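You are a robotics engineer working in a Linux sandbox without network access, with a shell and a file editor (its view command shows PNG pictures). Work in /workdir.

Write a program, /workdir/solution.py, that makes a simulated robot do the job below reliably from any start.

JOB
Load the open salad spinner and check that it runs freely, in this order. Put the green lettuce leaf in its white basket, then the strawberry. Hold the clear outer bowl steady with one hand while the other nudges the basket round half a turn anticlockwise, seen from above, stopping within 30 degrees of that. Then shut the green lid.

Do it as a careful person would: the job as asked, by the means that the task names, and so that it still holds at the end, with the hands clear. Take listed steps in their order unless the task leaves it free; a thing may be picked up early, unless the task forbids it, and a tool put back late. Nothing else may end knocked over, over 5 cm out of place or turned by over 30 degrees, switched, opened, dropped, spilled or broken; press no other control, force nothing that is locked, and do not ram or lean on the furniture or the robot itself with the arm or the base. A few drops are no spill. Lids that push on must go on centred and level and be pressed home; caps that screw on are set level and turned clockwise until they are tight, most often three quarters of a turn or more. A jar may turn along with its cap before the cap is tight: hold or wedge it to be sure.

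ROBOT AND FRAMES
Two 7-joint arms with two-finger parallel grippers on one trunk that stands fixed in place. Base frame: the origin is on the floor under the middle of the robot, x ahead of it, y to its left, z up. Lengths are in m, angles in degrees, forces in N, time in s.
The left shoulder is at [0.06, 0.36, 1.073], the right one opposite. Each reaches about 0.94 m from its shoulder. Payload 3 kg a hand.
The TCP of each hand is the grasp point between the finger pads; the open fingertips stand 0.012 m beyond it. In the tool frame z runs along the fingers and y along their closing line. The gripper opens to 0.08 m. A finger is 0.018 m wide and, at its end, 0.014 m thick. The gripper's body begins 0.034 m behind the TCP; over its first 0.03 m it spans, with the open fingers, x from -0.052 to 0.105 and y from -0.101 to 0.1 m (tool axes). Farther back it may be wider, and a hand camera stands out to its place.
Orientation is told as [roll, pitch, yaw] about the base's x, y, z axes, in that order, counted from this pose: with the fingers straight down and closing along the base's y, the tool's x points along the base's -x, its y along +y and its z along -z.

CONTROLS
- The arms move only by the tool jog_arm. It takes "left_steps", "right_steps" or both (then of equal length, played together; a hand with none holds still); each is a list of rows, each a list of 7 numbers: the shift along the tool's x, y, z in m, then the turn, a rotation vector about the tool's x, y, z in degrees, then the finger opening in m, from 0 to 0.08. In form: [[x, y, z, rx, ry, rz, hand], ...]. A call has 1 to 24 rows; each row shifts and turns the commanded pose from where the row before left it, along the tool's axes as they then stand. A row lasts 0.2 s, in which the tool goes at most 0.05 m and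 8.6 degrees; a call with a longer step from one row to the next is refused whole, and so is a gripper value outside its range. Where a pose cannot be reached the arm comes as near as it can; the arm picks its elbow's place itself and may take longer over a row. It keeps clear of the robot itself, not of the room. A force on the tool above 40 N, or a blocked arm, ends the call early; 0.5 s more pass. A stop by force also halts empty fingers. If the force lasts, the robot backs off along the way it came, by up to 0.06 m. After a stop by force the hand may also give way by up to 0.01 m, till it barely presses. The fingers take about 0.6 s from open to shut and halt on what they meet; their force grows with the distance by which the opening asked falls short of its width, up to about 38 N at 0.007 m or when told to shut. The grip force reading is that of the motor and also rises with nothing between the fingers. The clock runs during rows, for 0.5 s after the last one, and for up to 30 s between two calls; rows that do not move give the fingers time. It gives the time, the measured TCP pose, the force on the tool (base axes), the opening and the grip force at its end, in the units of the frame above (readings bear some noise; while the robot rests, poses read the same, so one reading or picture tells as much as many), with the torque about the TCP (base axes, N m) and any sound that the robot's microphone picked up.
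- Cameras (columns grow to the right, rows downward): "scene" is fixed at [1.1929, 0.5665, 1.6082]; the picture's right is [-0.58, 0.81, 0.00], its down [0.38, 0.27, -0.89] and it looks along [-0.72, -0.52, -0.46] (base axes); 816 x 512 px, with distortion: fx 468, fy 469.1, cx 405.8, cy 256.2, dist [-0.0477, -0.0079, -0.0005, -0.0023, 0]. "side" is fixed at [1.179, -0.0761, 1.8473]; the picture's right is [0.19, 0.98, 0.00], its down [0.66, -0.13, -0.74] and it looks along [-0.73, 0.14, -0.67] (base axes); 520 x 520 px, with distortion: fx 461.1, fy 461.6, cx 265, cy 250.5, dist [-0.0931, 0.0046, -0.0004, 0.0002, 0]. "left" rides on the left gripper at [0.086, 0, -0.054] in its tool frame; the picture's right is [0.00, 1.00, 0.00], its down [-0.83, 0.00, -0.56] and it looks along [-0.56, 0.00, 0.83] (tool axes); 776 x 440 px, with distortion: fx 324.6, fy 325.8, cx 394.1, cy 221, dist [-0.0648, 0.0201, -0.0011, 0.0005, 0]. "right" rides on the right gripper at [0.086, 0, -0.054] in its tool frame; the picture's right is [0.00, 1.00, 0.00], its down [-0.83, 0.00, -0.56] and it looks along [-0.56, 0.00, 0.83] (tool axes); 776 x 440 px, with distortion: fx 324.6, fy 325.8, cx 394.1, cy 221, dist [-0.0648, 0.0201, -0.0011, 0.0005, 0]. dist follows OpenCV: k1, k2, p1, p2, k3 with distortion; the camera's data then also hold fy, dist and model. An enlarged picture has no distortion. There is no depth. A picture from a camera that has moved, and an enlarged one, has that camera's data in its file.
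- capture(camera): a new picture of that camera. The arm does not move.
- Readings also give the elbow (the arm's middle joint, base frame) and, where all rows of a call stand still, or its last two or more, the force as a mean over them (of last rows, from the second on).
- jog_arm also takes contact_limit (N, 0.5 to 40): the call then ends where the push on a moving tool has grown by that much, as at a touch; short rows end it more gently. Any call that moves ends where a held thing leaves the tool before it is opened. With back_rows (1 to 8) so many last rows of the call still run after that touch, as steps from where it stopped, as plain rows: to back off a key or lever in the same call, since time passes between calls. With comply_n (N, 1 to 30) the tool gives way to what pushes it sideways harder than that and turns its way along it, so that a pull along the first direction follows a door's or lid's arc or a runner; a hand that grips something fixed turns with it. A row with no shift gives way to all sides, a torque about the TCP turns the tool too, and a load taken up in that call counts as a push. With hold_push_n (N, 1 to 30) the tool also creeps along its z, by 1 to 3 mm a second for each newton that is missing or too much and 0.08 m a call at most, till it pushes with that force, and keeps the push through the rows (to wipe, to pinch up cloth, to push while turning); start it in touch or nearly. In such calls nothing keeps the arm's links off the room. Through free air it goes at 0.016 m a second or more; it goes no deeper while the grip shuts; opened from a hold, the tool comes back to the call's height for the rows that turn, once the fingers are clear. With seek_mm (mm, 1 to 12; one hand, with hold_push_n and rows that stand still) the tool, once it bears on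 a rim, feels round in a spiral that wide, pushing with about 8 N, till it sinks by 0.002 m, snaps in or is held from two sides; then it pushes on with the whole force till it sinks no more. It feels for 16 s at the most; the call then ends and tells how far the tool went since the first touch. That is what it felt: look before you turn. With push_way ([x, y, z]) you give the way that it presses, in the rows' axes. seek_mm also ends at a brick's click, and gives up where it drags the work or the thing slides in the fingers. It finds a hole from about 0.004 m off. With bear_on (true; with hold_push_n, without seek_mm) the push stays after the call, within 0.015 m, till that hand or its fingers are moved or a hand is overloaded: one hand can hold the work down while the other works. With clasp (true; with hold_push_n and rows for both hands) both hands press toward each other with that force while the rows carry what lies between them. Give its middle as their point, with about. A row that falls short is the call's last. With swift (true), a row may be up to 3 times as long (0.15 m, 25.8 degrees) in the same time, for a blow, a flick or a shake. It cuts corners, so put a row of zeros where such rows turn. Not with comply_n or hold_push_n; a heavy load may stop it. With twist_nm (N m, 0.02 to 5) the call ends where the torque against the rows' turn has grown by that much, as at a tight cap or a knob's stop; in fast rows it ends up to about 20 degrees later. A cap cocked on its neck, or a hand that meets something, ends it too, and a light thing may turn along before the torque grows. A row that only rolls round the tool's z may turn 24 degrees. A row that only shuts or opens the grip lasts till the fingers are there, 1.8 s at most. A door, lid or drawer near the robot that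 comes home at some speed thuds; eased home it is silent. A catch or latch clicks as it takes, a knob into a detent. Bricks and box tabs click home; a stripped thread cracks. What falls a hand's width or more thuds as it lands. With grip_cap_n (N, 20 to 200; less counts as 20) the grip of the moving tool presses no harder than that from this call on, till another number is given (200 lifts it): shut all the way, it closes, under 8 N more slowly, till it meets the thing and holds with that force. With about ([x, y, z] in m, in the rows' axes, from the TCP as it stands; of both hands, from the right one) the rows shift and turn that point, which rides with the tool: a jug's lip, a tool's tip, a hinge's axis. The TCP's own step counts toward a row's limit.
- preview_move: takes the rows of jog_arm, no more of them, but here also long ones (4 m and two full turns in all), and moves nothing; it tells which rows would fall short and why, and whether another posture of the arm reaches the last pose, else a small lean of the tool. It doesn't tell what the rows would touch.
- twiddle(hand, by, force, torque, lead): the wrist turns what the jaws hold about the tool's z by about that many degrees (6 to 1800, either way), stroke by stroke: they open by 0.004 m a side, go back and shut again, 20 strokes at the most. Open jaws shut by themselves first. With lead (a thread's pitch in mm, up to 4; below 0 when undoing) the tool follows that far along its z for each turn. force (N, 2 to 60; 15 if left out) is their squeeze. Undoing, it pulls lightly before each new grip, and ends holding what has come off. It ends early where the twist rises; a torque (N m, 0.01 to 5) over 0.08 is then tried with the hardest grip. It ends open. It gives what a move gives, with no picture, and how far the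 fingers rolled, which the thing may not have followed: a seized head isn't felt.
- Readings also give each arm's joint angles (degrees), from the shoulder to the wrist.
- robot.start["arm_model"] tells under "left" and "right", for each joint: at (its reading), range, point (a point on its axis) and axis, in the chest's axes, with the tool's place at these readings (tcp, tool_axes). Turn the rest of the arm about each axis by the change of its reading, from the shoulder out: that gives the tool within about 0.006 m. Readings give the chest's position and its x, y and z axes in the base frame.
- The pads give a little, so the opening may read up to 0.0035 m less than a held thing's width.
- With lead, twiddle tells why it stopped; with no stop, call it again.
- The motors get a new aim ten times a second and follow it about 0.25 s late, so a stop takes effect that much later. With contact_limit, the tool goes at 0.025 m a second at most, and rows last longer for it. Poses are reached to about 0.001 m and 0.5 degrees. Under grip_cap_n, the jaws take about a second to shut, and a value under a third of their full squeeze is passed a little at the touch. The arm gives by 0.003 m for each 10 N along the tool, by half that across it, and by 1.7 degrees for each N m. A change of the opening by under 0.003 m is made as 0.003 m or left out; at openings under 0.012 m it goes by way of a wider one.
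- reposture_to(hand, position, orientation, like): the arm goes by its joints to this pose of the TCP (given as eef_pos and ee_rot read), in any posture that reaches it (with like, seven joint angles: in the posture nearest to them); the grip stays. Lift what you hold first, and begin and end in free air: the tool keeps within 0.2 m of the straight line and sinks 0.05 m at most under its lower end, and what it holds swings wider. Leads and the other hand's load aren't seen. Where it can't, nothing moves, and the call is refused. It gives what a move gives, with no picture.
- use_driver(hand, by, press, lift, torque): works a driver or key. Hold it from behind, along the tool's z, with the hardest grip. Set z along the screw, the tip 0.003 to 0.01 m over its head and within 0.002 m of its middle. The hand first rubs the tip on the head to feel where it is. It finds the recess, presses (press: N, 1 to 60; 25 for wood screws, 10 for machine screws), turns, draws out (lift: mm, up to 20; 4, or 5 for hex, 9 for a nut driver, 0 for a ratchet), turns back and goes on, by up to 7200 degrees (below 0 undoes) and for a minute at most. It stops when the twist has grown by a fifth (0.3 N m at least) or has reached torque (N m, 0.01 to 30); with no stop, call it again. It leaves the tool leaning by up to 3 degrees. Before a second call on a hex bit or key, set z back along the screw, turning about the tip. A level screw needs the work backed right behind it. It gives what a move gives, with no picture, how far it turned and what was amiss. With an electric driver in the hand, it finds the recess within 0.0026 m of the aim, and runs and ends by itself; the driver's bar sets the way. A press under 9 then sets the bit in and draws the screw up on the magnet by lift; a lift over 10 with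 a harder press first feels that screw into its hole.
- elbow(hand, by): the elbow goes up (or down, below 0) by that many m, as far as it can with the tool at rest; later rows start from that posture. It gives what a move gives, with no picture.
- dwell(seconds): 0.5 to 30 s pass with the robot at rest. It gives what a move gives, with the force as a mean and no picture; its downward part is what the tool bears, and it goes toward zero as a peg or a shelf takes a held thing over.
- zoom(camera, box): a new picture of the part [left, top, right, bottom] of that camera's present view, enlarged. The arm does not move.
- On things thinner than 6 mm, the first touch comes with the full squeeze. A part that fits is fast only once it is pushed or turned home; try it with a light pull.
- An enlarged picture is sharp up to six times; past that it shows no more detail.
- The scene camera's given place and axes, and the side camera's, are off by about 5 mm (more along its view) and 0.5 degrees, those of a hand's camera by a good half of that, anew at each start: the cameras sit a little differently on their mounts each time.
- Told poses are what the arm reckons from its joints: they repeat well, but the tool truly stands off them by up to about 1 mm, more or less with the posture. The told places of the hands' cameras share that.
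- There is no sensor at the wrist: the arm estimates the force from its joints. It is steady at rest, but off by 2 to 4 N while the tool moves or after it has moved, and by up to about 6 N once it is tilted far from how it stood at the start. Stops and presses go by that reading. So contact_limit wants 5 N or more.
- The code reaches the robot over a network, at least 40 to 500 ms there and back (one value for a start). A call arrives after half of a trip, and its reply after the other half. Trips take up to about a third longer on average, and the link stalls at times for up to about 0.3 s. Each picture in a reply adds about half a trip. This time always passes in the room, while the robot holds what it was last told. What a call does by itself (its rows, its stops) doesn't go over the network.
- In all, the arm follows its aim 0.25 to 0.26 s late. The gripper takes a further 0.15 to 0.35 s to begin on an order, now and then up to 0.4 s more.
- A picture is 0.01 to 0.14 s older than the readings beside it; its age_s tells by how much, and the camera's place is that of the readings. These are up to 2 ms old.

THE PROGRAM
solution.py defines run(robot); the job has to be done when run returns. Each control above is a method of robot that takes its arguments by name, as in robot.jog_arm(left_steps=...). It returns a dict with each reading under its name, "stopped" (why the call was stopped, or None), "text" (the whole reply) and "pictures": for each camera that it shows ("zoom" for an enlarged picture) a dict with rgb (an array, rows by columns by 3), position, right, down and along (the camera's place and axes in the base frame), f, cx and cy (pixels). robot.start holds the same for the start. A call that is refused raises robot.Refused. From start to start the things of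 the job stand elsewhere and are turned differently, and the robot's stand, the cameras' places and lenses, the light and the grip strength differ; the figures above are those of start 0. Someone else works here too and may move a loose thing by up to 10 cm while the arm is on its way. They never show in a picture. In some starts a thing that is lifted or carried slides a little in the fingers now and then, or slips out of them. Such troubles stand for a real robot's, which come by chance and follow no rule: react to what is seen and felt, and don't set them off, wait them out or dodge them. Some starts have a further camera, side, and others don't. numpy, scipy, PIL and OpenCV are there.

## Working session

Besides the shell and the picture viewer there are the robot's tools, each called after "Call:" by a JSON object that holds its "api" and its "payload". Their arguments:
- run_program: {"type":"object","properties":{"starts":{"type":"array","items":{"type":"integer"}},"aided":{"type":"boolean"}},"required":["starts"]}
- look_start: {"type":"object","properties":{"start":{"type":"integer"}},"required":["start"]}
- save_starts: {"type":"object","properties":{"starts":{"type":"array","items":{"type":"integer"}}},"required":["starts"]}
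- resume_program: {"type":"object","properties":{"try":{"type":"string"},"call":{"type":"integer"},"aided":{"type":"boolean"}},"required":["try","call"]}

Start 0 reads:
time_s: 0.0
left_eef_pos: [0.3683, 0.316, 1.4698]
left_ee_rot: [0.0, 0.0, 0.1]
left_wrist_force: [0.0, 0.0, 0.0]
left_torque: [0.0, 0.0, 0.0]
left_finger_gap: 0.08
left_grasp_force: 0.0
left_joint angles: [2.5, -23.7, 3.2, 80.0, 1.6, 123.6, 6.3]
left_elbow: [0.008, 0.358, 1.395]
right_eef_pos: [0.4009, -0.0863, 1.3999]
right_ee_rot: [-0.1, 0.1, 0.1]
right_wrist_force: [0.0, 0.0, 0.0]
right_torque: [0.0, 0.0, 0.0]
right_finger_gap: 0.08
right_grasp_force: 0.0
right_joint angles: [29.1, -11.9, 7.7, 81.9, 1.7, 110.0, 37.1]
right_elbow: [0.068, -0.3428, 1.399]
chest position: [-0.0, 0.0001, 1.073]
chest axes: [[1.0, 0.0004, 0.0], [-0.0004, 1.0, 0.0], [0.0, 0.0, 1.0]]
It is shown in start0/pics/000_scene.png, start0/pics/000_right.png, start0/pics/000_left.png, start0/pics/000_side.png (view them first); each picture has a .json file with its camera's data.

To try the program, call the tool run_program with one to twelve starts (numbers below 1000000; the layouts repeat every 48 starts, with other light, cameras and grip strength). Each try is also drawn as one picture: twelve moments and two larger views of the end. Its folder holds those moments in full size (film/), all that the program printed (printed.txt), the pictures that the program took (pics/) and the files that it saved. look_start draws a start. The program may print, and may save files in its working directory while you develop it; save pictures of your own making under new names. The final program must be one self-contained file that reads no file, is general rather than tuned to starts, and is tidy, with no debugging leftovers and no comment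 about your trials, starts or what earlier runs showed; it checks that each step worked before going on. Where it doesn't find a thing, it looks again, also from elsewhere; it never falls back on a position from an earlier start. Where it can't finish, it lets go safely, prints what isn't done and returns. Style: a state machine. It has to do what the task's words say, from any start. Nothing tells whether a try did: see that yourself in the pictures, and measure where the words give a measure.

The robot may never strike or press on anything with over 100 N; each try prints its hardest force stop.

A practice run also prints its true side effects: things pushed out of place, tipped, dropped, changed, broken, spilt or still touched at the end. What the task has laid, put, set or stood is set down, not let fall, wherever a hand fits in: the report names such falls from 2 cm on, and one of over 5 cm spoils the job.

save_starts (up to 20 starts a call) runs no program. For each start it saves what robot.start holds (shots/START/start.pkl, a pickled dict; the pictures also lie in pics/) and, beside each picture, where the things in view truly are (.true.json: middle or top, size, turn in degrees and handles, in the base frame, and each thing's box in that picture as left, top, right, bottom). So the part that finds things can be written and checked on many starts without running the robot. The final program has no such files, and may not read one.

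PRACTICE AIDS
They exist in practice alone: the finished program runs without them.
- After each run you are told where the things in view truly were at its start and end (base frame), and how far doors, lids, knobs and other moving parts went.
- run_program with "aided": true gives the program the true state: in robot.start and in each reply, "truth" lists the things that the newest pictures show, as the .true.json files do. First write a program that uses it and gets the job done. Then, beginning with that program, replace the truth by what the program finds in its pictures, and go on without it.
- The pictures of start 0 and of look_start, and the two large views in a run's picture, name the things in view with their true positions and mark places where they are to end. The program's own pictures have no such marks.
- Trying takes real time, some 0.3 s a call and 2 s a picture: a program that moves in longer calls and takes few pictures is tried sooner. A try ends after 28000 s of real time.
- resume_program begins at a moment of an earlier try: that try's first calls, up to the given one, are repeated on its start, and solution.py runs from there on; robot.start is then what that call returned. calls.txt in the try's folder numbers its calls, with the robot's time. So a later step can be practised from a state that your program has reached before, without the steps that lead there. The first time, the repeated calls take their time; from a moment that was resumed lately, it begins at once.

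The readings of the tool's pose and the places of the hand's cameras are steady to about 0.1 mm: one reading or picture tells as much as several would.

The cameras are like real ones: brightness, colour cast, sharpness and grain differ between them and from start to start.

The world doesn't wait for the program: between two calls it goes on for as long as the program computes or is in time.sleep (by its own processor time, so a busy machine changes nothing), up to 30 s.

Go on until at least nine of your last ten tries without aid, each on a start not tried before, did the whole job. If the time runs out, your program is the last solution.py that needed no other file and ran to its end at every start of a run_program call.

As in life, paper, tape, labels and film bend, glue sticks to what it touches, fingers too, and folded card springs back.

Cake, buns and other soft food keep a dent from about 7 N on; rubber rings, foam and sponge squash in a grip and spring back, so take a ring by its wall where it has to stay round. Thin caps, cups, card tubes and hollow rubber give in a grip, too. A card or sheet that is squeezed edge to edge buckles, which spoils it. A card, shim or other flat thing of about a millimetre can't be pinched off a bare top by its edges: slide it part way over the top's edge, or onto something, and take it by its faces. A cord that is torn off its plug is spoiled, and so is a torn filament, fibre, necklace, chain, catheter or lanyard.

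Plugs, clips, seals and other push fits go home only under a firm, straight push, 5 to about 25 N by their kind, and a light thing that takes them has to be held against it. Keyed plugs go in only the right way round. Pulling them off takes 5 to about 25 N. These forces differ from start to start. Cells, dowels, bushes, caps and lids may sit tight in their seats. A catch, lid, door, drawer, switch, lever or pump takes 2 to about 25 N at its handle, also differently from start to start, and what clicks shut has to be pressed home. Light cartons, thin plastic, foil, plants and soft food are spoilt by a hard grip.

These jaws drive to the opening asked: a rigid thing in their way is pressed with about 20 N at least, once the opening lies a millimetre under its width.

```bash
cd /workdir; ls -laR . | head -50; cat start0/pics/*.json; nproc; free -g; python3 -c "import cv2, scipy, numpy; print(cv2.__version__, scipy.__version__, numpy.__version__)"
```

```text
.:
total 16
drwxr-xr-x  4 agent agent 4096 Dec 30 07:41 .
drwxr-xr-x 22 root  root  4096 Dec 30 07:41 ..
drwxr-xr-x  2 agent agent 4096 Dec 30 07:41 pics
drwxr-xr-x  3 agent agent 4096 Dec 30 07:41 start0

./pics:
total 8
drwxr-xr-x 2 agent agent 4096 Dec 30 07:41 .
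drwxr-xr-x 4 agent agent 4096 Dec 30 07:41 ..

./start0:
total 12
drwxr-xr-x 3 agent agent 4096 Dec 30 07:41 .
drwxr-xr-x 4 agent agent 4096 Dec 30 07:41 ..
drwxr-xr-x 2 agent agent 4096 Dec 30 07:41 pics

./start0/pics:
total 2000
drwxr-xr-x 2 agent agent   4096 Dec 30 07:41 .
drwxr-xr-x 3 agent agent   4096 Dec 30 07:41 ..
-rw-r--r-- 1 agent agent    271 Jan  1  1970 000_left.json
-rw-r--r-- 1 agent agent 499215 Jan  1  1970 000_left.png
-rw-r--r-- 1 agent agent    276 Jan  1  1970 000_right.json
-rw-r--r-- 1 agent agent 439181 Jan  1  1970 000_right.png
-rw-r--r-- 1 agent agent    278 Jan  1  1970 000_scene.json
-rw-r--r-- 1 agent agent 628452 Jan  1  1970 000_scene.png
-rw-r--r-- 1 agent agent    276 Jan  1  1970 000_side.json
-rw-r--r-- 1 agent agent 448551 Jan  1  1970 000_side.png
{"position": [0.2824, 0.3152, 1.5246], "right": [-0.0008, 1.0, 0.0001], "down": [0.8271, 0.0006, 0.562], "along": [0.562, 0.0006, -0.8272], "f": 324.6, "cx": 394.1, "cy": 221.0, "fy": 325.8, "dist": [-0.0648, 0.0201, -0.0011, 0.0005, 0], "model": "radial", "age_s": 0.11}{"position": [0.3156, -0.0867, 1.4543], "right": [-0.0013, 1.0, -0.001], "down": [0.8286, 0.0017, 0.5599], "along": [0.5599, -0.0001, -0.8286], "f": 324.6, "cx": 394.1, "cy": 221.0, "fy": 325.8, "dist": [-0.0648, 0.0201, -0.0011, 0.0005, 0], "model": "radial", "age_s": 0.097}{"position": [1.1929, 0.5665, 1.6082], "right": [-0.5823, 0.813, 0.0], "down": [0.3771, 0.2701, -0.8859], "along": [-0.7202, -0.5159, -0.4639], "f": 468.0, "cx": 405.8, "cy": 256.2, "fy": 469.1, "dist": [-0.0477, -0.0079, -0.0005, -0.0023, 0], "model": "radial", "age_s": 0.092}{"position": [1.179, -0.0761, 1.8473], "right": [0.1931, 0.9812, 0.0], "down": [0.6587, -0.1296, -0.7412], "along": [-0.7272, 0.1431, -0.6713], "f": 461.1, "cx": 265.0, "cy": 250.5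, "fy": 461.6, "dist": [-0.0931, 0.0046, -0.0004, 0.0002, 0], "model": "radial", "age_s": 0.098}2
               total        used        free      shared  buff/cache   available
Mem:               3           0           3           0           0           3
Swap:              0           0           0
4.12.0 1.16.1 2.3.5
```

View /workdir/start0/pics/000_scene.png

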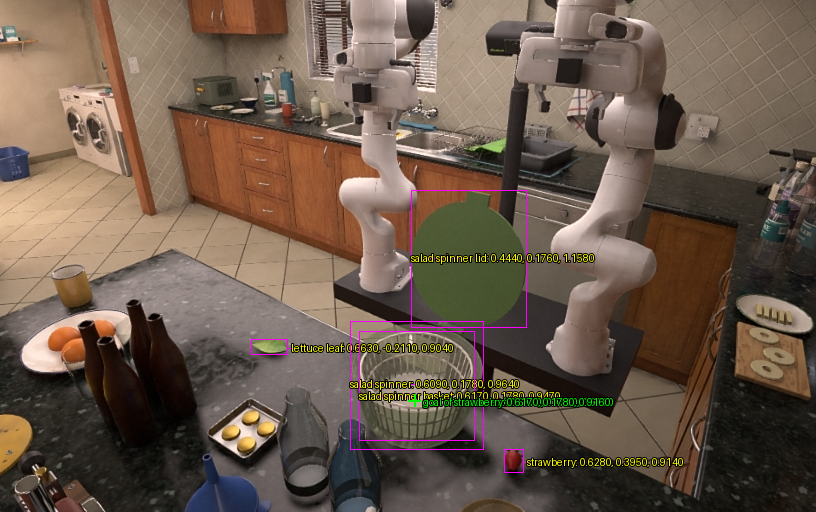

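View /workdir/start0/pics/000_right.png

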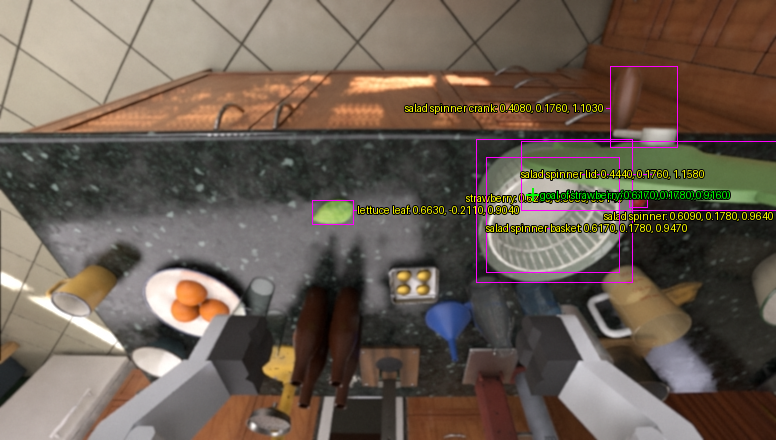

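View /workdir/start0/pics/000_left.png

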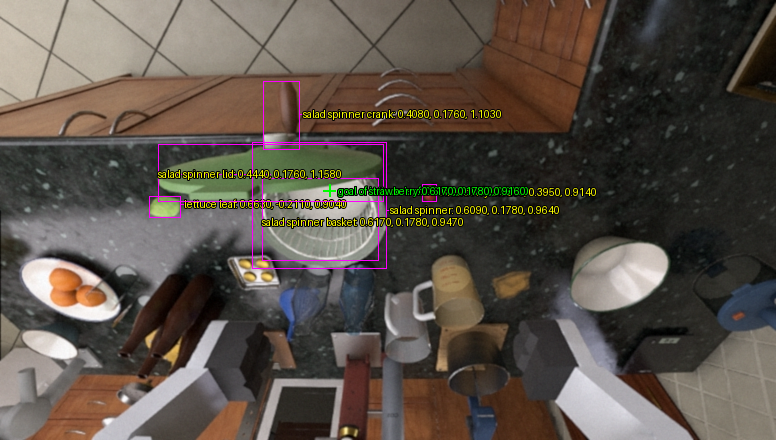

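View /workdir/start0/pics/000_side.png

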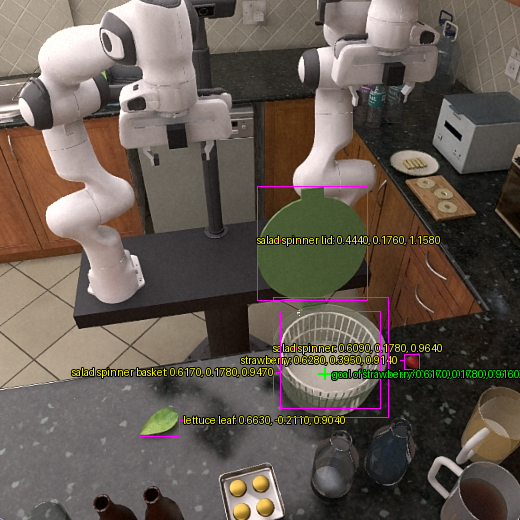

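Call:
{"api": "save_starts", "payload": {"starts": [0,1,2,3,4,5,6,7,8,9,10,11,12,13,14,15,16,17,18,19]}}

```text
shots/0: start.pkl, pics/000_scene.true.json, pics/000_right.true.json, pics/000_left.true.json, pics/000_side.true.json
shots/1: start.pkl, pics/000_scene.true.json, pics/000_right.true.json, pics/000_left.true.json, pics/000_side.true.json
shots/2: start.pkl, pics/000_scene.true.json, pics/000_right.true.json, pics/000_left.true.json, pics/000_side.true.json
shots/3: start.pkl, pics/000_scene.true.json, pics/000_right.true.json, pics/000_left.true.json, pics/000_side.true.json
shots/4: start.pkl, pics/000_scene.true.json, pics/000_right.true.json, pics/000_left.true.json, pics/000_side.true.json
shots/5: start.pkl, pics/000_scene.true.json, pics/000_right.true.json, pics/000_left.true.json, pics/000_side.true.json
shots/6: start.pkl, pics/000_scene.true.json, pics/000_right.true.json, pics/000_left.true.json, pics/000_side.true.json
shots/7: start.pkl, pics/000_scene.true.json, pics/000_right.true.json, pics/000_left.true.json, pics/000_side.true.json
shots/8: start.pkl, pics/000_scene.true.json, pics/000_right.true.json, pics/000_left.true.json, pics/000_side.true.json
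shots/9: start.pkl, pics/000_scene.true.json, pics/000_right.true.json, pics/000_left.true.json, pics/000_side.true.json
shots/10: start.pkl, pics/000_scene.true.json, pics/000_right.true.json, pics/000_left.true.json, pics/000_side.true.json
shots/11: start.pkl, pics/000_scene.true.json, pics/000_right.true.json, pics/000_left.true.json, pics/000_side.true.json
shots/12: start.pkl, pics/000_scene.true.json, pics/000_right.true.json, pics/000_left.true.json, pics/000_side.true.json
shots/13: start.pkl, pics/000_scene.true.json, pics/000_right.true.json, pics/000_left.true.json, pics/000_side.true.json
shots/14: start.pkl, pics/000_scene.true.json, pics/000_right.true.json, pics/000_left.true.json, pics/000_side.true.json
shots/15: start.pkl, pics/000_scene.true.json, pics/000_right.true.json, pics/000_left.true.json, pics/000_side.true.json
shots/16: start.pkl, pics/000_scene.true.json, pics/000_right.true.json, pics/000_left.true.json, pics/000_side.true.json
shots/17: start.pkl, pics/000_scene.true.json, pics/000_right.true.json, pics/000_left.true.json, pics/000_side.true.json
shots/18: start.pkl, pics/000_scene.true.json, pics/000_right.true.json, pics/000_left.true.json, pics/000_side.true.json
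shots/19: start.pkl, pics/000_scene.true.json, pics/000_right.true.json, pics/000_left.true.json, pics/000_side.true.json
```

```bash
cd /workdir; ls -la shots/0 shots/0/pics; cat shots/0/pics/000_scene.true.json; echo; python3 -c "
import pickle
d=pickle.load(open('shots/0/start.pkl','rb'))
for k,v in d.items():
    if k=='pictures':
        for c,p in v.items(): print(c,{a:(b if a!='rgb' else b.shape) for a,b in p.items()})
    else: print(k,repr(v))
"
```

```text
shots/0:
total 4036
drwxr-xr-x  3 agent agent    4096 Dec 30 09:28 .
drwxr-xr-x 22 agent agent    4096 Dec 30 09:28 ..
drwxr-xr-x  2 agent agent    4096 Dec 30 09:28 pics
-rw-r--r--  1 agent agent 4118650 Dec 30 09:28 start.pkl

shots/0/pics:
total 2036
drwxr-xr-x 2 agent agent   4096 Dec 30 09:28 .
drwxr-xr-x 3 agent agent   4096 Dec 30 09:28 ..
-rw-r--r-- 1 agent agent    271 Jan  1  1970 000_left.json
-rw-r--r-- 1 agent agent 508825 Jan  1  1970 000_left.png
-rw-r--r-- 1 agent agent   1340 Jan  1  1970 000_left.true.json
-rw-r--r-- 1 agent agent    276 Jan  1  1970 000_right.json
-rw-r--r-- 1 agent agent 443449 Jan  1  1970 000_right.png
-rw-r--r-- 1 agent agent   1340 Jan  1  1970 000_right.true.json
-rw-r--r-- 1 agent agent    278 Jan  1  1970 000_scene.json
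-rw-r--r-- 1 agent agent 630642 Jan  1  1970 000_scene.png
-rw-r--r-- 1 agent agent   1312 Jan  1  1970 000_scene.true.json
-rw-r--r-- 1 agent agent    276 Jan  1  1970 000_side.json
-rw-r--r-- 1 agent agent 454005 Jan  1  1970 000_side.png
-rw-r--r-- 1 agent agent   1312 Jan  1  1970 000_side.true.json
{"time_s": 0.0, "things": [{"name": "lettuce leaf", "centre": [0.663, -0.211, 0.904], "size": [0.044, 0.09, 0.009], "yaw": 22.0, "tilt": 0, "foot_top_z": [0.9, 0.909], "box": [251, 339, 287, 354]}, {"name": "salad spinner basket", "top": [0.617, 0.178, 0.916], "size": [0.12, 0.12], "yaw": 91.0}, {"name": "strawberry", "centre": [0.628, 0.395, 0.914], "size": [0.03, 0.034, 0.029], "yaw": 106.0, "tilt": 0, "foot_top_z": [0.9, 0.929], "box": [504, 449, 523, 472]}, {"name": "salad spinner", "centre": [0.609, 0.178, 0.964], "size": [0.25, 0.265, 0.128], "yaw": 91.0, "tilt": 0, "foot_top_z": [0.9, 1.028], "box": [350, 321, 483, 449]}, {"name": "salad spinner basket", "centre": [0.617, 0.178, 0.947], "moves": "turns", "axis": [0.0, 0.0, 1.0], "pivot": [0.617, 0.178, 0.92], "now": -0.0, "shut_open": [0.0, 360.0], "box": [359, 331, 474, 440]}, {"name": "salad spinner lid", "centre": [0.444, 0.176, 1.158], "handles": [[0.411, 0.176, 1.29]], "moves": "turns", "axis": [0.01, -1.0, 0.0], "pivot": [0.482, 0.177, 1.026], "now": 105.0, "shut_open": [0.0, 105.0], "box": [411, 190, 526, 327]}, {"name": "salad spinner crank", "centre": [0.408, 0.176, 1.103], "handles": [[0.395, 0.176, 1.08]], "moves": "turns", "axis": [0.97, 0.01, 0.26], "pivot": [0.428, 0.176, 1.151], "now": -0.0, "shut_open": [0.0, 360.0]}]}
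stopped None
text 'time_s: 0.0\nleft_eef_pos: [0.3683, 0.316, 1.4698]\nleft_ee_rot: [0.0, 0.0, 0.1]\nleft_wrist_force: [0.0, 0.0, 0.0]\nleft_torque: [0.0, 0.0, 0.0]\nleft_finger_gap: 0.08\nleft_grasp_force: 0.0\nleft_joint angles: [2.5, -23.7, 3.2, 80.0, 1.6, 123.6, 6.3]\nleft_elbow: [0.008, 0.358, 1.395]\nright_eef_pos: [0.4009, -0.0863, 1.3999]\nright_ee_rot: [-0.1, 0.1, 0.1]\nright_wrist_force: [0.0, 0.0, 0.0]\nright_torque: [0.0, 0.0, 0.0]\nright_finger_gap: 0.08\nright_grasp_force: 0.0\nright_joint angles: [29.1, -11.9, 7.7, 81.9, 1.7, 110.0, 37.1]\nright_elbow: [0.068, -0.3428, 1.399]\nchest position: [-0.0, 0.0001, 1.073]\nchest axes: [[1.0, 0.0004, 0.0], [-0.0004, 1.0, 0.0], [0.0, 0.0, 1.0]]'
time_s 0.0
left_eef_pos [0.3683, 0.316, 1.4698]
left_ee_rot [0.0, 0.0, 0.1]
left_wrist_force [0.0, 0.0, 0.0]
left_torque [0.0, 0.0, 0.0]
left_finger_gap 0.08
left_grasp_force 0.0
left_joint angles [2.5, -23.7, 3.2, 80.0, 1.6, 123.6, 6.3]
left_elbow [0.008, 0.358, 1.395]
right_eef_pos [0.4009, -0.0863, 1.3999]
right_ee_rot [-0.1, 0.1, 0.1]
right_wrist_force [0.0, 0.0, 0.0]
right_torque [0.0, 0.0, 0.0]
right_finger_gap 0.08
right_grasp_force 0.0
right_joint angles [29.1, -11.9, 7.7, 81.9, 1.7, 110.0, 37.1]
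right_elbow [0.068, -0.3428, 1.399]
chest position [-0.0, 0.0001, 1.073]
chest axes [[1.0, 0.0004, 0.0], [-0.0004, 1.0, 0.0], [0.0, 0.0, 1.0]]
scene {'position': array([1.1929, 0.5665, 1.6082]), 'right': array([-0.5823,  0.813 ,  0.    ]), 'down': array([ 0.3771,  0.2701, -0.8859]), 'along': array([-0.7202, -0.5159, -0.4639]), 'f': 468.0, 'cx': 405.8, 'cy': 256.2, 'fy': 469.1, 'dist': array([-0.0477, -0.0079, -0.0005, -0.0023,  0.    ]), 'model': 'radial', 'age_s': 0.092, 'rgb': (512, 816, 3)}
right {'position': array([ 0.3156, -0.0867,  1.4543]), 'right': array([-0.0013,  1.    , -0.001 ]), 'down': array([0.8286, 0.0017, 0.5599]), 'along': array([ 5.599e-01, -1.000e-04, -8.286e-01]), 'f': 324.6, 'cx': 394.1, 'cy': 221.0, 'fy': 325.8, 'dist': array([-0.0648,  0.0201, -0.0011,  0.0005,  0.    ]), 'model': 'radial', 'age_s': 0.097, 'rgb': (440, 776, 3)}
left {'position': array([0.2824, 0.3152, 1.5246]), 'right': array([-8.e-04,  1.e+00,  1.e-04]), 'down': array([8.271e-01, 6.000e-04, 5.620e-01]), 'along': array([ 5.620e-01,  6.000e-04, -8.272e-01]), 'f': 324.6, 'cx': 394.1, 'cy': 221.0, 'fy': 325.8, 'dist': array([-0.0648,  0.0201, -0.0011,  0.0005,  0.    ]), 'model': 'radial', 'age_s': 0.11, 'rgb': (440, 776, 3)}
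side {'position': array([ 1.179 , -0.0761,  1.8473]), 'right': array([0.1931, 0.9812, 0.    ]), 'down': array([ 0.6587, -0.1296, -0.7412]), 'along': array([-0.7272,  0.1431, -0.6713]), 'f': 461.1, 'cx': 265.0, 'cy': 250.5, 'fy': 461.6, 'dist': array([-0.0931,  0.0046, -0.0004,  0.0002,  0.    ]), 'model': 'radial', 'age_s': 0.098, 'rgb': (520, 520, 3)}
arm_model {'left': {'at': [2.46, -23.68, 3.21, 80.04, 1.59, 123.55, 6.34], 'range': [[-164.0, 164.0], [-99.0, 99.0], [-164.0, 164.0], [6.0, 174.0], [-164.0, 164.0], [-33.0, 179.0], [-209.0, 119.0]], 'point': [[0.06, 0.36, 0.0], [0.06, 0.36, 0.0], [-0.0668, 0.3654, 0.2894], [0.0084, 0.3576, 0.3225], [0.2808, 0.3255, 0.6036], [0.2808, 0.3255, 0.6036], [0.3683, 0.3158, 0.4967]], 'axis': [[0.0, 0.0, -1.0], [0.0429, 0.9991, 0.0], [0.4012, -0.0172, -0.9158], [0.0941, 0.9953, 0.0225], [-0.828, 0.0908, -0.5533], [0.1094, 0.994, -0.0006], [-0.0007, 0.0007, 1.0]], 'slides': [False, False, False, False, False, False, False], 'tcp': [0.3684, 0.3157, 0.3967], 'tool_axes': [[-1.0, -0.0011, -0.0007], [-0.0011, 1.0, -0.0007], [0.0007, -0.0007, -1.0]]}, 'right': {'at': [29.12, -11.88, 7.73, 81.89, 1.7, 110.03, 37.15], 'range': [[-164.0, 164.0], [-99.0, 99.0], [-164.0, 164.0], [6.0, 174.0], [-164.0, 164.0], [-33.0, 179.0], [-209.0, 119.0]], 'point': [[0.06, -0.36, 0.0], [0.06, -0.36, 0.0], [0.0031, -0.3917, 0.3092], [0.0676, -0.3431, 0.3261], [0.3313, -0.1395, 0.5342], [0.3313, -0.1395, 0.5342], [0.4011, -0.0864, 0.4269]], 'axis': [[0.0, 0.0, 1.0], [-0.4866, 0.8736, 0.0], [-0.1799, -0.1002, 0.9786], [-0.5971, 0.8017, -0.0277], [0.7486, 0.5693, 0.34], [-0.6054, 0.7959, 0.0002], [-0.0022, -0.0014, -1.0]], 'slides': [False, False, False, False, False, False, False], 'tcp': [0.4009, -0.0865, 0.3269], 'tool_axes': [[-1.0, -0.0019, 0.0022], [-0.0019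, 1.0, -0.0014], [-0.0022, -0.0014, -1.0]]}}
```

Call:
{"api": "save_starts", "payload": {"starts": [20,21,22,23]}}

```text
shots/20: start.pkl, pics/000_scene.true.json, pics/000_right.true.json, pics/000_left.true.json, pics/000_side.true.json
shots/21: start.pkl, pics/000_scene.true.json, pics/000_right.true.json, pics/000_left.true.json, pics/000_side.true.json
shots/22: start.pkl, pics/000_scene.true.json, pics/000_right.true.json, pics/000_left.true.json, pics/000_side.true.json
shots/23: start.pkl, pics/000_scene.true.json, pics/000_right.true.json, pics/000_left.true.json, pics/000_side.true.json
```

```bash
cd /workdir; cat > show_truth.py <<'E'
import json,pickle,glob,sys
for s in range(int(sys.argv[1]),int(sys.argv[2])):
    d=pickle.load(open(f'shots/{s}/start.pkl','rb'))
    th={}
    for f in glob.glob(f'shots/{s}/pics/*.true.json'):
        for t in json.load(open(f))['things']:
            th[t['name']+('T' if 'top' in t else '')]=t
    print(s,list(d['pictures']),'L',d['left_eef_pos'],d['left_ee_rot'],'R',d['right_eef_pos'],d['right_ee_rot'],'chest',d['chest position'], 'scene',d['pictures']['scene']['position'])
    for k,t in th.items():
        print('    ',k,{a:b for a,b in t.items() if a not in('name','box','moves','shut_open')})
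E
python3 show_truth.py 0 12
```

```text
0 ['scene', 'right', 'left', 'side'] L [0.3683, 0.316, 1.4698] [0.0, 0.0, 0.1] R [0.4009, -0.0863, 1.3999] [-0.1, 0.1, 0.1] chest [-0.0, 0.0001, 1.073] scene [1.1929 0.5665 1.6082]
     lettuce leaf {'centre': [0.663, -0.211, 0.904], 'size': [0.044, 0.09, 0.009], 'yaw': 22.0, 'tilt': 0, 'foot_top_z': [0.9, 0.909]}
     salad spinner basketT {'top': [0.617, 0.178, 0.916], 'size': [0.12, 0.12], 'yaw': 91.0}
     strawberry {'centre': [0.628, 0.395, 0.914], 'size': [0.03, 0.034, 0.029], 'yaw': 106.0, 'tilt': 0, 'foot_top_z': [0.9, 0.929]}
     salad spinner {'centre': [0.609, 0.178, 0.964], 'size': [0.25, 0.265, 0.128], 'yaw': 91.0, 'tilt': 0, 'foot_top_z': [0.9, 1.028]}
     salad spinner basket {'centre': [0.617, 0.178, 0.947], 'axis': [0.0, 0.0, 1.0], 'pivot': [0.617, 0.178, 0.92], 'now': -0.0}
     salad spinner lid {'centre': [0.444, 0.176, 1.158], 'handles': [[0.411, 0.176, 1.29]], 'axis': [0.01, -1.0, 0.0], 'pivot': [0.482, 0.177, 1.026], 'now': 105.0}
     salad spinner crank {'centre': [0.408, 0.176, 1.103], 'handles': [[0.395, 0.176, 1.08]], 'axis': [0.97, 0.01, 0.26], 'pivot': [0.428, 0.176, 1.151], 'now': -0.0}
1 ['scene', 'right', 'left', 'side'] L [0.28, 0.1865, 1.4943] [0.1, 0.1, 0.0] R [0.385, -0.1422, 1.4241] [0.0, 0.0, 0.0] chest [-0.0, 0.0, 1.0731] scene [0.1137 0.7257 1.4797]
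     lettuce leaf {'centre': [0.637, -0.223, 0.904], 'size': [0.044, 0.09, 0.009], 'yaw': -78.0, 'tilt': 0, 'foot_top_z': [0.9, 0.909]}
     salad spinner basketT {'top': [0.706, 0.12, 0.916], 'size': [0.12, 0.12], 'yaw': -90.0}
     strawberry {'centre': [0.541, 0.183, 0.914], 'size': [0.03, 0.034, 0.029], 'yaw': -139.0, 'tilt': 0, 'foot_top_z': [0.9, 0.929]}
     salad spinner {'centre': [0.714, 0.12, 0.964], 'size': [0.25, 0.265, 0.128], 'yaw': -90.0, 'tilt': 0, 'foot_top_z': [0.9, 1.028]}
     salad spinner basket {'centre': [0.706, 0.12, 0.947], 'axis': [0.0, 0.0, 1.0], 'pivot': [0.706, 0.12, 0.92], 'now': 0.0}
     salad spinner lid {'centre': [0.879, 0.12, 1.158], 'handles': [[0.912, 0.12, 1.29]], 'axis': [0.0, 1.0, 0.0], 'pivot': [0.841, 0.12, 1.026], 'now': 105.0}
2 ['scene', 'right', 'left', 'side'] L [0.4145, 0.2522, 1.4378] [0.0, 0.0, 0.1] R [0.3339, -0.0412, 1.401] [0.1, -0.1, 0.0] chest [-0.0001, 0.0001, 1.073] scene [1.0164 0.722  1.6057]
     lettuce leaf {'centre': [0.543, -0.353, 0.904], 'size': [0.044, 0.09, 0.009], 'yaw': -79.0, 'tilt': 0, 'foot_top_z': [0.9, 0.909]}
     salad spinner basketT {'top': [0.653, 0.162, 0.916], 'size': [0.12, 0.12], 'yaw': 116.0}
     strawberry {'centre': [0.583, 0.387, 0.914], 'size': [0.03, 0.034, 0.029], 'yaw': 49.0, 'tilt': 0, 'foot_top_z': [0.9, 0.929]}
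     salad spinner {'centre': [0.646, 0.159, 0.964], 'size': [0.25, 0.265, 0.128], 'yaw': 116.0, 'tilt': 0, 'foot_top_z': [0.9, 1.028]}
     salad spinner basket {'centre': [0.653, 0.162, 0.947], 'axis': [0.0, 0.0, 1.0], 'pivot': [0.653, 0.162, 0.92], 'now': -0.0}
     salad spinner lid {'centre': [0.498, 0.086, 1.158], 'handles': [[0.469, 0.071, 1.29]], 'axis': [0.44, -0.9, 0.0], 'pivot': [0.532, 0.102, 1.026], 'now': 105.0}
     salad spinner crank {'centre': [0.466, 0.07, 1.103], 'handles': [[0.454, 0.064, 1.08]], 'axis': [0.87, 0.43, 0.26], 'pivot': [0.483, 0.078, 1.151], 'now': -0.0}
3 ['scene', 'right', 'left', 'side'] L [0.3301, 0.0623, 1.4304] [0.0, 0.0, 0.0] R [0.3234, -0.2531, 1.4732] [0.1, 0.1, 0.0] chest [0.0001, 0.0002, 1.0731] scene [1.2399 0.4458 1.5214]
     lettuce leaf {'centre': [0.786, -0.505, 0.904], 'size': [0.044, 0.09, 0.009], 'yaw': 25.0, 'tilt': 0, 'foot_top_z': [0.9, 0.909]}
     salad spinner basketT {'top': [0.718, -0.092, 0.916], 'size': [0.12, 0.12], 'yaw': -173.0}
     strawberry {'centre': [0.75, 0.118, 0.914], 'size': [0.03, 0.034, 0.029], 'yaw': 75.0, 'tilt': 0, 'foot_top_z': [0.9, 0.929]}
     salad spinner {'centre': [0.719, -0.099, 0.964], 'size': [0.25, 0.265, 0.128], 'yaw': -173.0, 'tilt': 0, 'foot_top_z': [0.9, 1.028]}
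     salad spinner basket {'centre': [0.718, -0.092, 0.947], 'axis': [0.0, 0.0, 1.0], 'pivot': [0.718, -0.092, 0.92], 'now': -0.0}
     salad spinner lid {'centre': [0.739, -0.263, 1.158], 'handles': [[0.744, -0.296, 1.29]], 'axis': [0.99, 0.12, 0.0], 'pivot': [0.735, -0.226, 1.026], 'now': 105.0}
4 ['scene', 'right', 'left', 'side'] L [0.3162, 0.1134, 1.4719] [0.0, -0.1, -0.1] R [0.4383, -0.2074, 1.4007] [0.0, 0.0, 0.0] chest [0.0001, -0.0001, 1.0729] scene [ 0.7018 -0.9191  1.5894]
     lettuce leaf {'centre': [0.766, -0.307, 0.904], 'size': [0.044, 0.09, 0.009], 'yaw': 139.0, 'tilt': 0, 'foot_top_z': [0.9, 0.909]}
     salad spinner basketT {'top': [0.681, 0.028, 0.916], 'size': [0.12, 0.12], 'yaw': 81.0}
     strawberry {'centre': [0.588, 0.298, 0.914], 'size': [0.03, 0.034, 0.029], 'yaw': -34.0, 'tilt': 0, 'foot_top_z': [0.9, 0.929]}
     salad spinner {'centre': [0.674, 0.029, 0.964], 'size': [0.25, 0.265, 0.128], 'yaw': 81.0, 'tilt': 0, 'foot_top_z': [0.9, 1.028]}
     salad spinner basket {'centre': [0.681, 0.028, 0.947], 'axis': [0.0, 0.0, 1.0], 'pivot': [0.681, 0.028, 0.92], 'now': -0.0}
     salad spinner lid {'centre': [0.51, 0.054, 1.158], 'handles': [[0.478, 0.059, 1.29]], 'axis': [-0.15, -0.99, 0.0], 'pivot': [0.548, 0.048, 1.026], 'now': 105.0}
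     salad spinner crank {'centre': [0.475, 0.059, 1.103], 'handles': [[0.461, 0.061, 1.08]], 'axis': [0.96, -0.14, 0.26], 'pivot': [0.494, 0.056, 1.151], 'now': -0.0}
5 ['scene', 'right', 'left', 'side'] L [0.4148, 0.2518, 1.4333] [0.0, 0.0, 0.1] R [0.3992, -0.0967, 1.4008] [0.0, 0.0, 0.0] chest [0.0002, -0.0002, 1.073] scene [ 0.3319 -0.7515  1.5884]
     lettuce leaf {'centre': [0.535, -0.169, 0.904], 'size': [0.044, 0.09, 0.009], 'yaw': -31.0, 'tilt': 0, 'foot_top_z': [0.9, 0.909]}
     salad spinner basketT {'top': [0.633, 0.054, 0.916], 'size': [0.12, 0.12], 'yaw': -106.0}
     strawberry {'centre': [0.805, 0.341, 0.914], 'size': [0.03, 0.034, 0.029], 'yaw': 140.0, 'tilt': 0, 'foot_top_z': [0.9, 0.929]}
     salad spinner {'centre': [0.64, 0.052, 0.964], 'size': [0.25, 0.265, 0.128], 'yaw': -106.0, 'tilt': 0, 'foot_top_z': [0.9, 1.028]}
     salad spinner basket {'centre': [0.633, 0.054, 0.947], 'axis': [0.0, 0.0, 1.0], 'pivot': [0.633, 0.054, 0.92], 'now': 0.0}
     salad spinner lid {'centre': [0.799, 0.006, 1.158], 'handles': [[0.831, -0.003, 1.29]], 'axis': [0.28, 0.96, 0.0], 'pivot': [0.763, 0.017, 1.026], 'now': 105.0}
6 ['scene', 'right', 'left', 'side'] L [0.4544, 0.1676, 1.4009] [0.0, 0.1, -0.2] R [0.4487, -0.1847, 1.4007] [0.0, 0.0, 0.0] chest [0.0002, -0.0002, 1.073] scene [0.6205 0.8582 1.4809]
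     lettuce leaf {'centre': [0.746, -0.283, 0.904], 'size': [0.044, 0.09, 0.009], 'yaw': -88.0, 'tilt': 0, 'foot_top_z': [0.9, 0.909]}
     salad spinner basketT {'top': [0.623, -0.04, 0.916], 'size': [0.12, 0.12], 'yaw': 171.0}
     strawberry {'centre': [0.536, 0.235, 0.914], 'size': [0.03, 0.034, 0.029], 'yaw': -175.0, 'tilt': 0, 'foot_top_z': [0.9, 0.929]}
     salad spinner {'centre': [0.622, -0.047, 0.964], 'size': [0.25, 0.265, 0.128], 'yaw': 171.0, 'tilt': 0, 'foot_top_z': [0.9, 1.028]}
     salad spinner basket {'centre': [0.623, -0.04, 0.947], 'axis': [0.0, 0.0, 1.0], 'pivot': [0.623, -0.04, 0.92], 'now': 0.0}
     salad spinner lid {'centre': [0.597, -0.211, 1.158], 'handles': [[0.592, -0.243, 1.29]], 'axis': [0.99, -0.15, 0.0], 'pivot': [0.603, -0.173, 1.026], 'now': 105.0}
     salad spinner crank {'centre': [0.592, -0.246, 1.103], 'handles': [[0.59, -0.259, 1.08]], 'axis': [0.15, 0.95, 0.26], 'pivot': [0.594, -0.227, 1.151], 'now': -0.0}
7 ['scene', 'right', 'left', 'side'] L [0.2896, 0.1708, 1.4794] [0.0, -0.1, 0.2] R [0.3974, -0.102, 1.4003] [-0.1, 0.0, 0.1] chest [0.0, 0.0, 1.0731] scene [1.2153 0.6903 1.5876]
     lettuce leaf {'centre': [0.683, -0.415, 0.904], 'size': [0.044, 0.09, 0.009], 'yaw': -78.0, 'tilt': 0, 'foot_top_z': [0.9, 0.909]}
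     salad spinner basketT {'top': [0.807, 0.116, 0.916], 'size': [0.12, 0.12], 'yaw': 83.0}
     strawberry {'centre': [0.793, 0.397, 0.914], 'size': [0.03, 0.034, 0.029], 'yaw': 125.0, 'tilt': 0, 'foot_top_z': [0.9, 0.929]}
     salad spinner {'centre': [0.8, 0.117, 0.964], 'size': [0.25, 0.265, 0.128], 'yaw': 83.0, 'tilt': 0, 'foot_top_z': [0.9, 1.028]}
     salad spinner basket {'centre': [0.807, 0.116, 0.947], 'axis': [0.0, 0.0, 1.0], 'pivot': [0.807, 0.116, 0.92], 'now': 0.0}
     salad spinner lid {'centre': [0.636, 0.139, 1.158], 'handles': [[0.603, 0.143, 1.29]], 'axis': [-0.13, -0.99, 0.0], 'pivot': [0.673, 0.134, 1.026], 'now': 105.0}
     salad spinner crank {'centre': [0.6, 0.143, 1.103], 'handles': [[0.587, 0.145, 1.08]], 'axis': [0.96, -0.13, 0.26], 'pivot': [0.619, 0.141, 1.151], 'now': -0.0}
8 ['scene', 'right', 'left', 'side'] L [0.4445, 0.194, 1.4003] [-0.1, 0.1, 0.0] R [0.3212, -0.0971, 1.4384] [0.0, -0.1, 0.0] chest [0.0002, -0.0001, 1.0731] scene [1.526  0.256  1.4446]
     lettuce leaf {'centre': [0.557, -0.333, 0.904], 'size': [0.044, 0.09, 0.009], 'yaw': 147.0, 'tilt': 0, 'foot_top_z': [0.9, 0.909]}
     salad spinner basketT {'top': [0.669, 0.039, 0.916], 'size': [0.12, 0.12], 'yaw': 169.0}
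     strawberry {'centre': [0.622, 0.523, 0.914], 'size': [0.03, 0.034, 0.029], 'yaw': 170.0, 'tilt': 0, 'foot_top_z': [0.9, 0.929]}
     salad spinner {'centre': [0.668, 0.032, 0.964], 'size': [0.25, 0.265, 0.128], 'yaw': 169.0, 'tilt': 0, 'foot_top_z': [0.9, 1.028]}
     salad spinner basket {'centre': [0.669, 0.039, 0.947], 'axis': [0.0, 0.0, 1.0], 'pivot': [0.669, 0.039, 0.92], 'now': -0.0}
     salad spinner lid {'centre': [0.637, -0.131, 1.158], 'handles': [[0.631, -0.163, 1.29]], 'axis': [0.98, -0.18, 0.0], 'pivot': [0.644, -0.093, 1.026], 'now': 105.0}
9 ['scene', 'right', 'left', 'side'] L [0.3031, 0.144, 1.4671] [0.0, 0.1, -0.1] R [0.3979, -0.1017, 1.4] [0.0, 0.1, 0.0] chest [0.0001, -0.0001, 1.073] scene [ 0.195  -0.734   1.6027]
     lettuce leaf {'centre': [0.707, -0.292, 0.904], 'size': [0.044, 0.09, 0.009], 'yaw': -170.0, 'tilt': 0, 'foot_top_z': [0.9, 0.909]}
     salad spinner basketT {'top': [0.726, 0.035, 0.916], 'size': [0.12, 0.12], 'yaw': -39.0}
     strawberry {'centre': [0.583, 0.401, 0.914], 'size': [0.03, 0.034, 0.029], 'yaw': 37.0, 'tilt': 0, 'foot_top_z': [0.9, 0.929]}
     salad spinner {'centre': [0.731, 0.041, 0.964], 'size': [0.25, 0.265, 0.128], 'yaw': -39.0, 'tilt': 0, 'foot_top_z': [0.9, 1.028]}
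     salad spinner basket {'centre': [0.726, 0.035, 0.947], 'axis': [0.0, 0.0, 1.0], 'pivot': [0.726, 0.035, 0.92], 'now': -0.0}
     salad spinner lid {'centre': [0.834, 0.17, 1.158], 'handles': [[0.855, 0.195, 1.29]], 'axis': [-0.78, 0.63, 0.0], 'pivot': [0.811, 0.14, 1.026], 'now': 105.0}
10 ['scene', 'right', 'left', 'side'] L [0.324, 0.088, 1.4471] [0.0, 0.0, 0.0] R [0.4435, -0.1967, 1.4009] [0.0, 0.0, 0.0] chest [-0.0, -0.0001, 1.073] scene [1.2146 0.5021 1.3923]
     lettuce leaf {'centre': [0.553, -0.31, 0.904], 'size': [0.044, 0.09, 0.009], 'yaw': 113.0, 'tilt': 0, 'foot_top_z': [0.9, 0.909]}
     salad spinner basketT {'top': [0.649, -0.029, 0.916], 'size': [0.12, 0.12], 'yaw': 38.0}
     strawberry {'centre': [0.518, 0.229, 0.914], 'size': [0.03, 0.034, 0.029], 'yaw': 103.0, 'tilt': 0, 'foot_top_z': [0.9, 0.929]}
     salad spinner {'centre': [0.644, -0.023, 0.964], 'size': [0.25, 0.265, 0.128], 'yaw': 38.0, 'tilt': 0, 'foot_top_z': [0.9, 1.028]}
     salad spinner basket {'centre': [0.649, -0.029, 0.947], 'axis': [0.0, 0.0, 1.0], 'pivot': [0.649, -0.029, 0.92], 'now': -0.0}
     salad spinner lid {'centre': [0.542, 0.107, 1.158], 'handles': [[0.522, 0.133, 1.29]], 'axis': [-0.79, -0.62, 0.0], 'pivot': [0.566, 0.077, 1.026], 'now': 105.0}
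     salad spinner crank {'centre': [0.52, 0.135, 1.103], 'handles': [[0.512, 0.146, 1.08]], 'axis': [0.6, -0.76, 0.26], 'pivot': [0.532, 0.12, 1.151], 'now': -0.0}
11 ['scene', 'right', 'left', 'side'] L [0.3227, 0.0934, 1.4531] [0.0, 0.0, 0.0] R [0.4149, -0.2515, 1.4004] [0.0, 0.1, 0.0] chest [-0.0001, 0.0, 1.0729] scene [1.16   0.4731 1.4832]
     lettuce leaf {'centre': [0.678, -0.366, 0.904], 'size': [0.044, 0.09, 0.009], 'yaw': 23.0, 'tilt': 0, 'foot_top_z': [0.9, 0.909]}
     salad spinner basketT {'top': [0.632, -0.023, 0.916], 'size': [0.12, 0.12], 'yaw': 91.0}
     strawberry {'centre': [0.554, 0.161, 0.914], 'size': [0.03, 0.034, 0.029], 'yaw': 70.0, 'tilt': 0, 'foot_top_z': [0.9, 0.929]}
     salad spinner {'centre': [0.624, -0.023, 0.964], 'size': [0.25, 0.265, 0.128], 'yaw': 91.0, 'tilt': 0, 'foot_top_z': [0.9, 1.028]}
     salad spinner basket {'centre': [0.632, -0.023, 0.947], 'axis': [0.0, 0.0, 1.0], 'pivot': [0.632, -0.023, 0.92], 'now': 0.0}
     salad spinner lid {'centre': [0.459, -0.026, 1.158], 'handles': [[0.426, -0.027, 1.29]], 'axis': [0.02, -1.0, 0.0], 'pivot': [0.497, -0.025, 1.026], 'now': 105.0}
     salad spinner crank {'centre': [0.423, -0.027, 1.103], 'handles': [[0.41, -0.027, 1.08]], 'axis': [0.97, 0.02, 0.26], 'pivot': [0.443, -0.026, 1.151], 'now': 0.0}
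```

```bash
cd /workdir; mkdir -p tmp; python3 -c "
import cv2,numpy as np
for cam in ['scene']:
  for b in range(0,24,6):
    ims=[cv2.imread(f'shots/{s}/pics/000_{cam}.png') for s in range(b,b+6)]
    print([i.shape for i in ims])
    ims=[cv2.resize(i,(816,512)) for i in ims]
    cv2.imwrite(f'tmp/m_{cam}_{b}.png',np.vstack([np.hstack(ims[i:i+2]) for i in range(0,6,2)]))
"
```

```text
[(512, 816, 3), (512, 816, 3), (512, 816, 3), (512, 816, 3), (512, 816, 3), (512, 816, 3)]
[(512, 816, 3), (512, 816, 3), (512, 816, 3), (512, 816, 3), (512, 816, 3), (512, 816, 3)]
[(512, 816, 3), (512, 816, 3), (512, 816, 3), (512, 816, 3), (512, 816, 3), (512, 816, 3)]
[(512, 816, 3), (512, 816, 3), (512, 816, 3), (512, 816, 3), (512, 816, 3), (512, 816, 3)]
```

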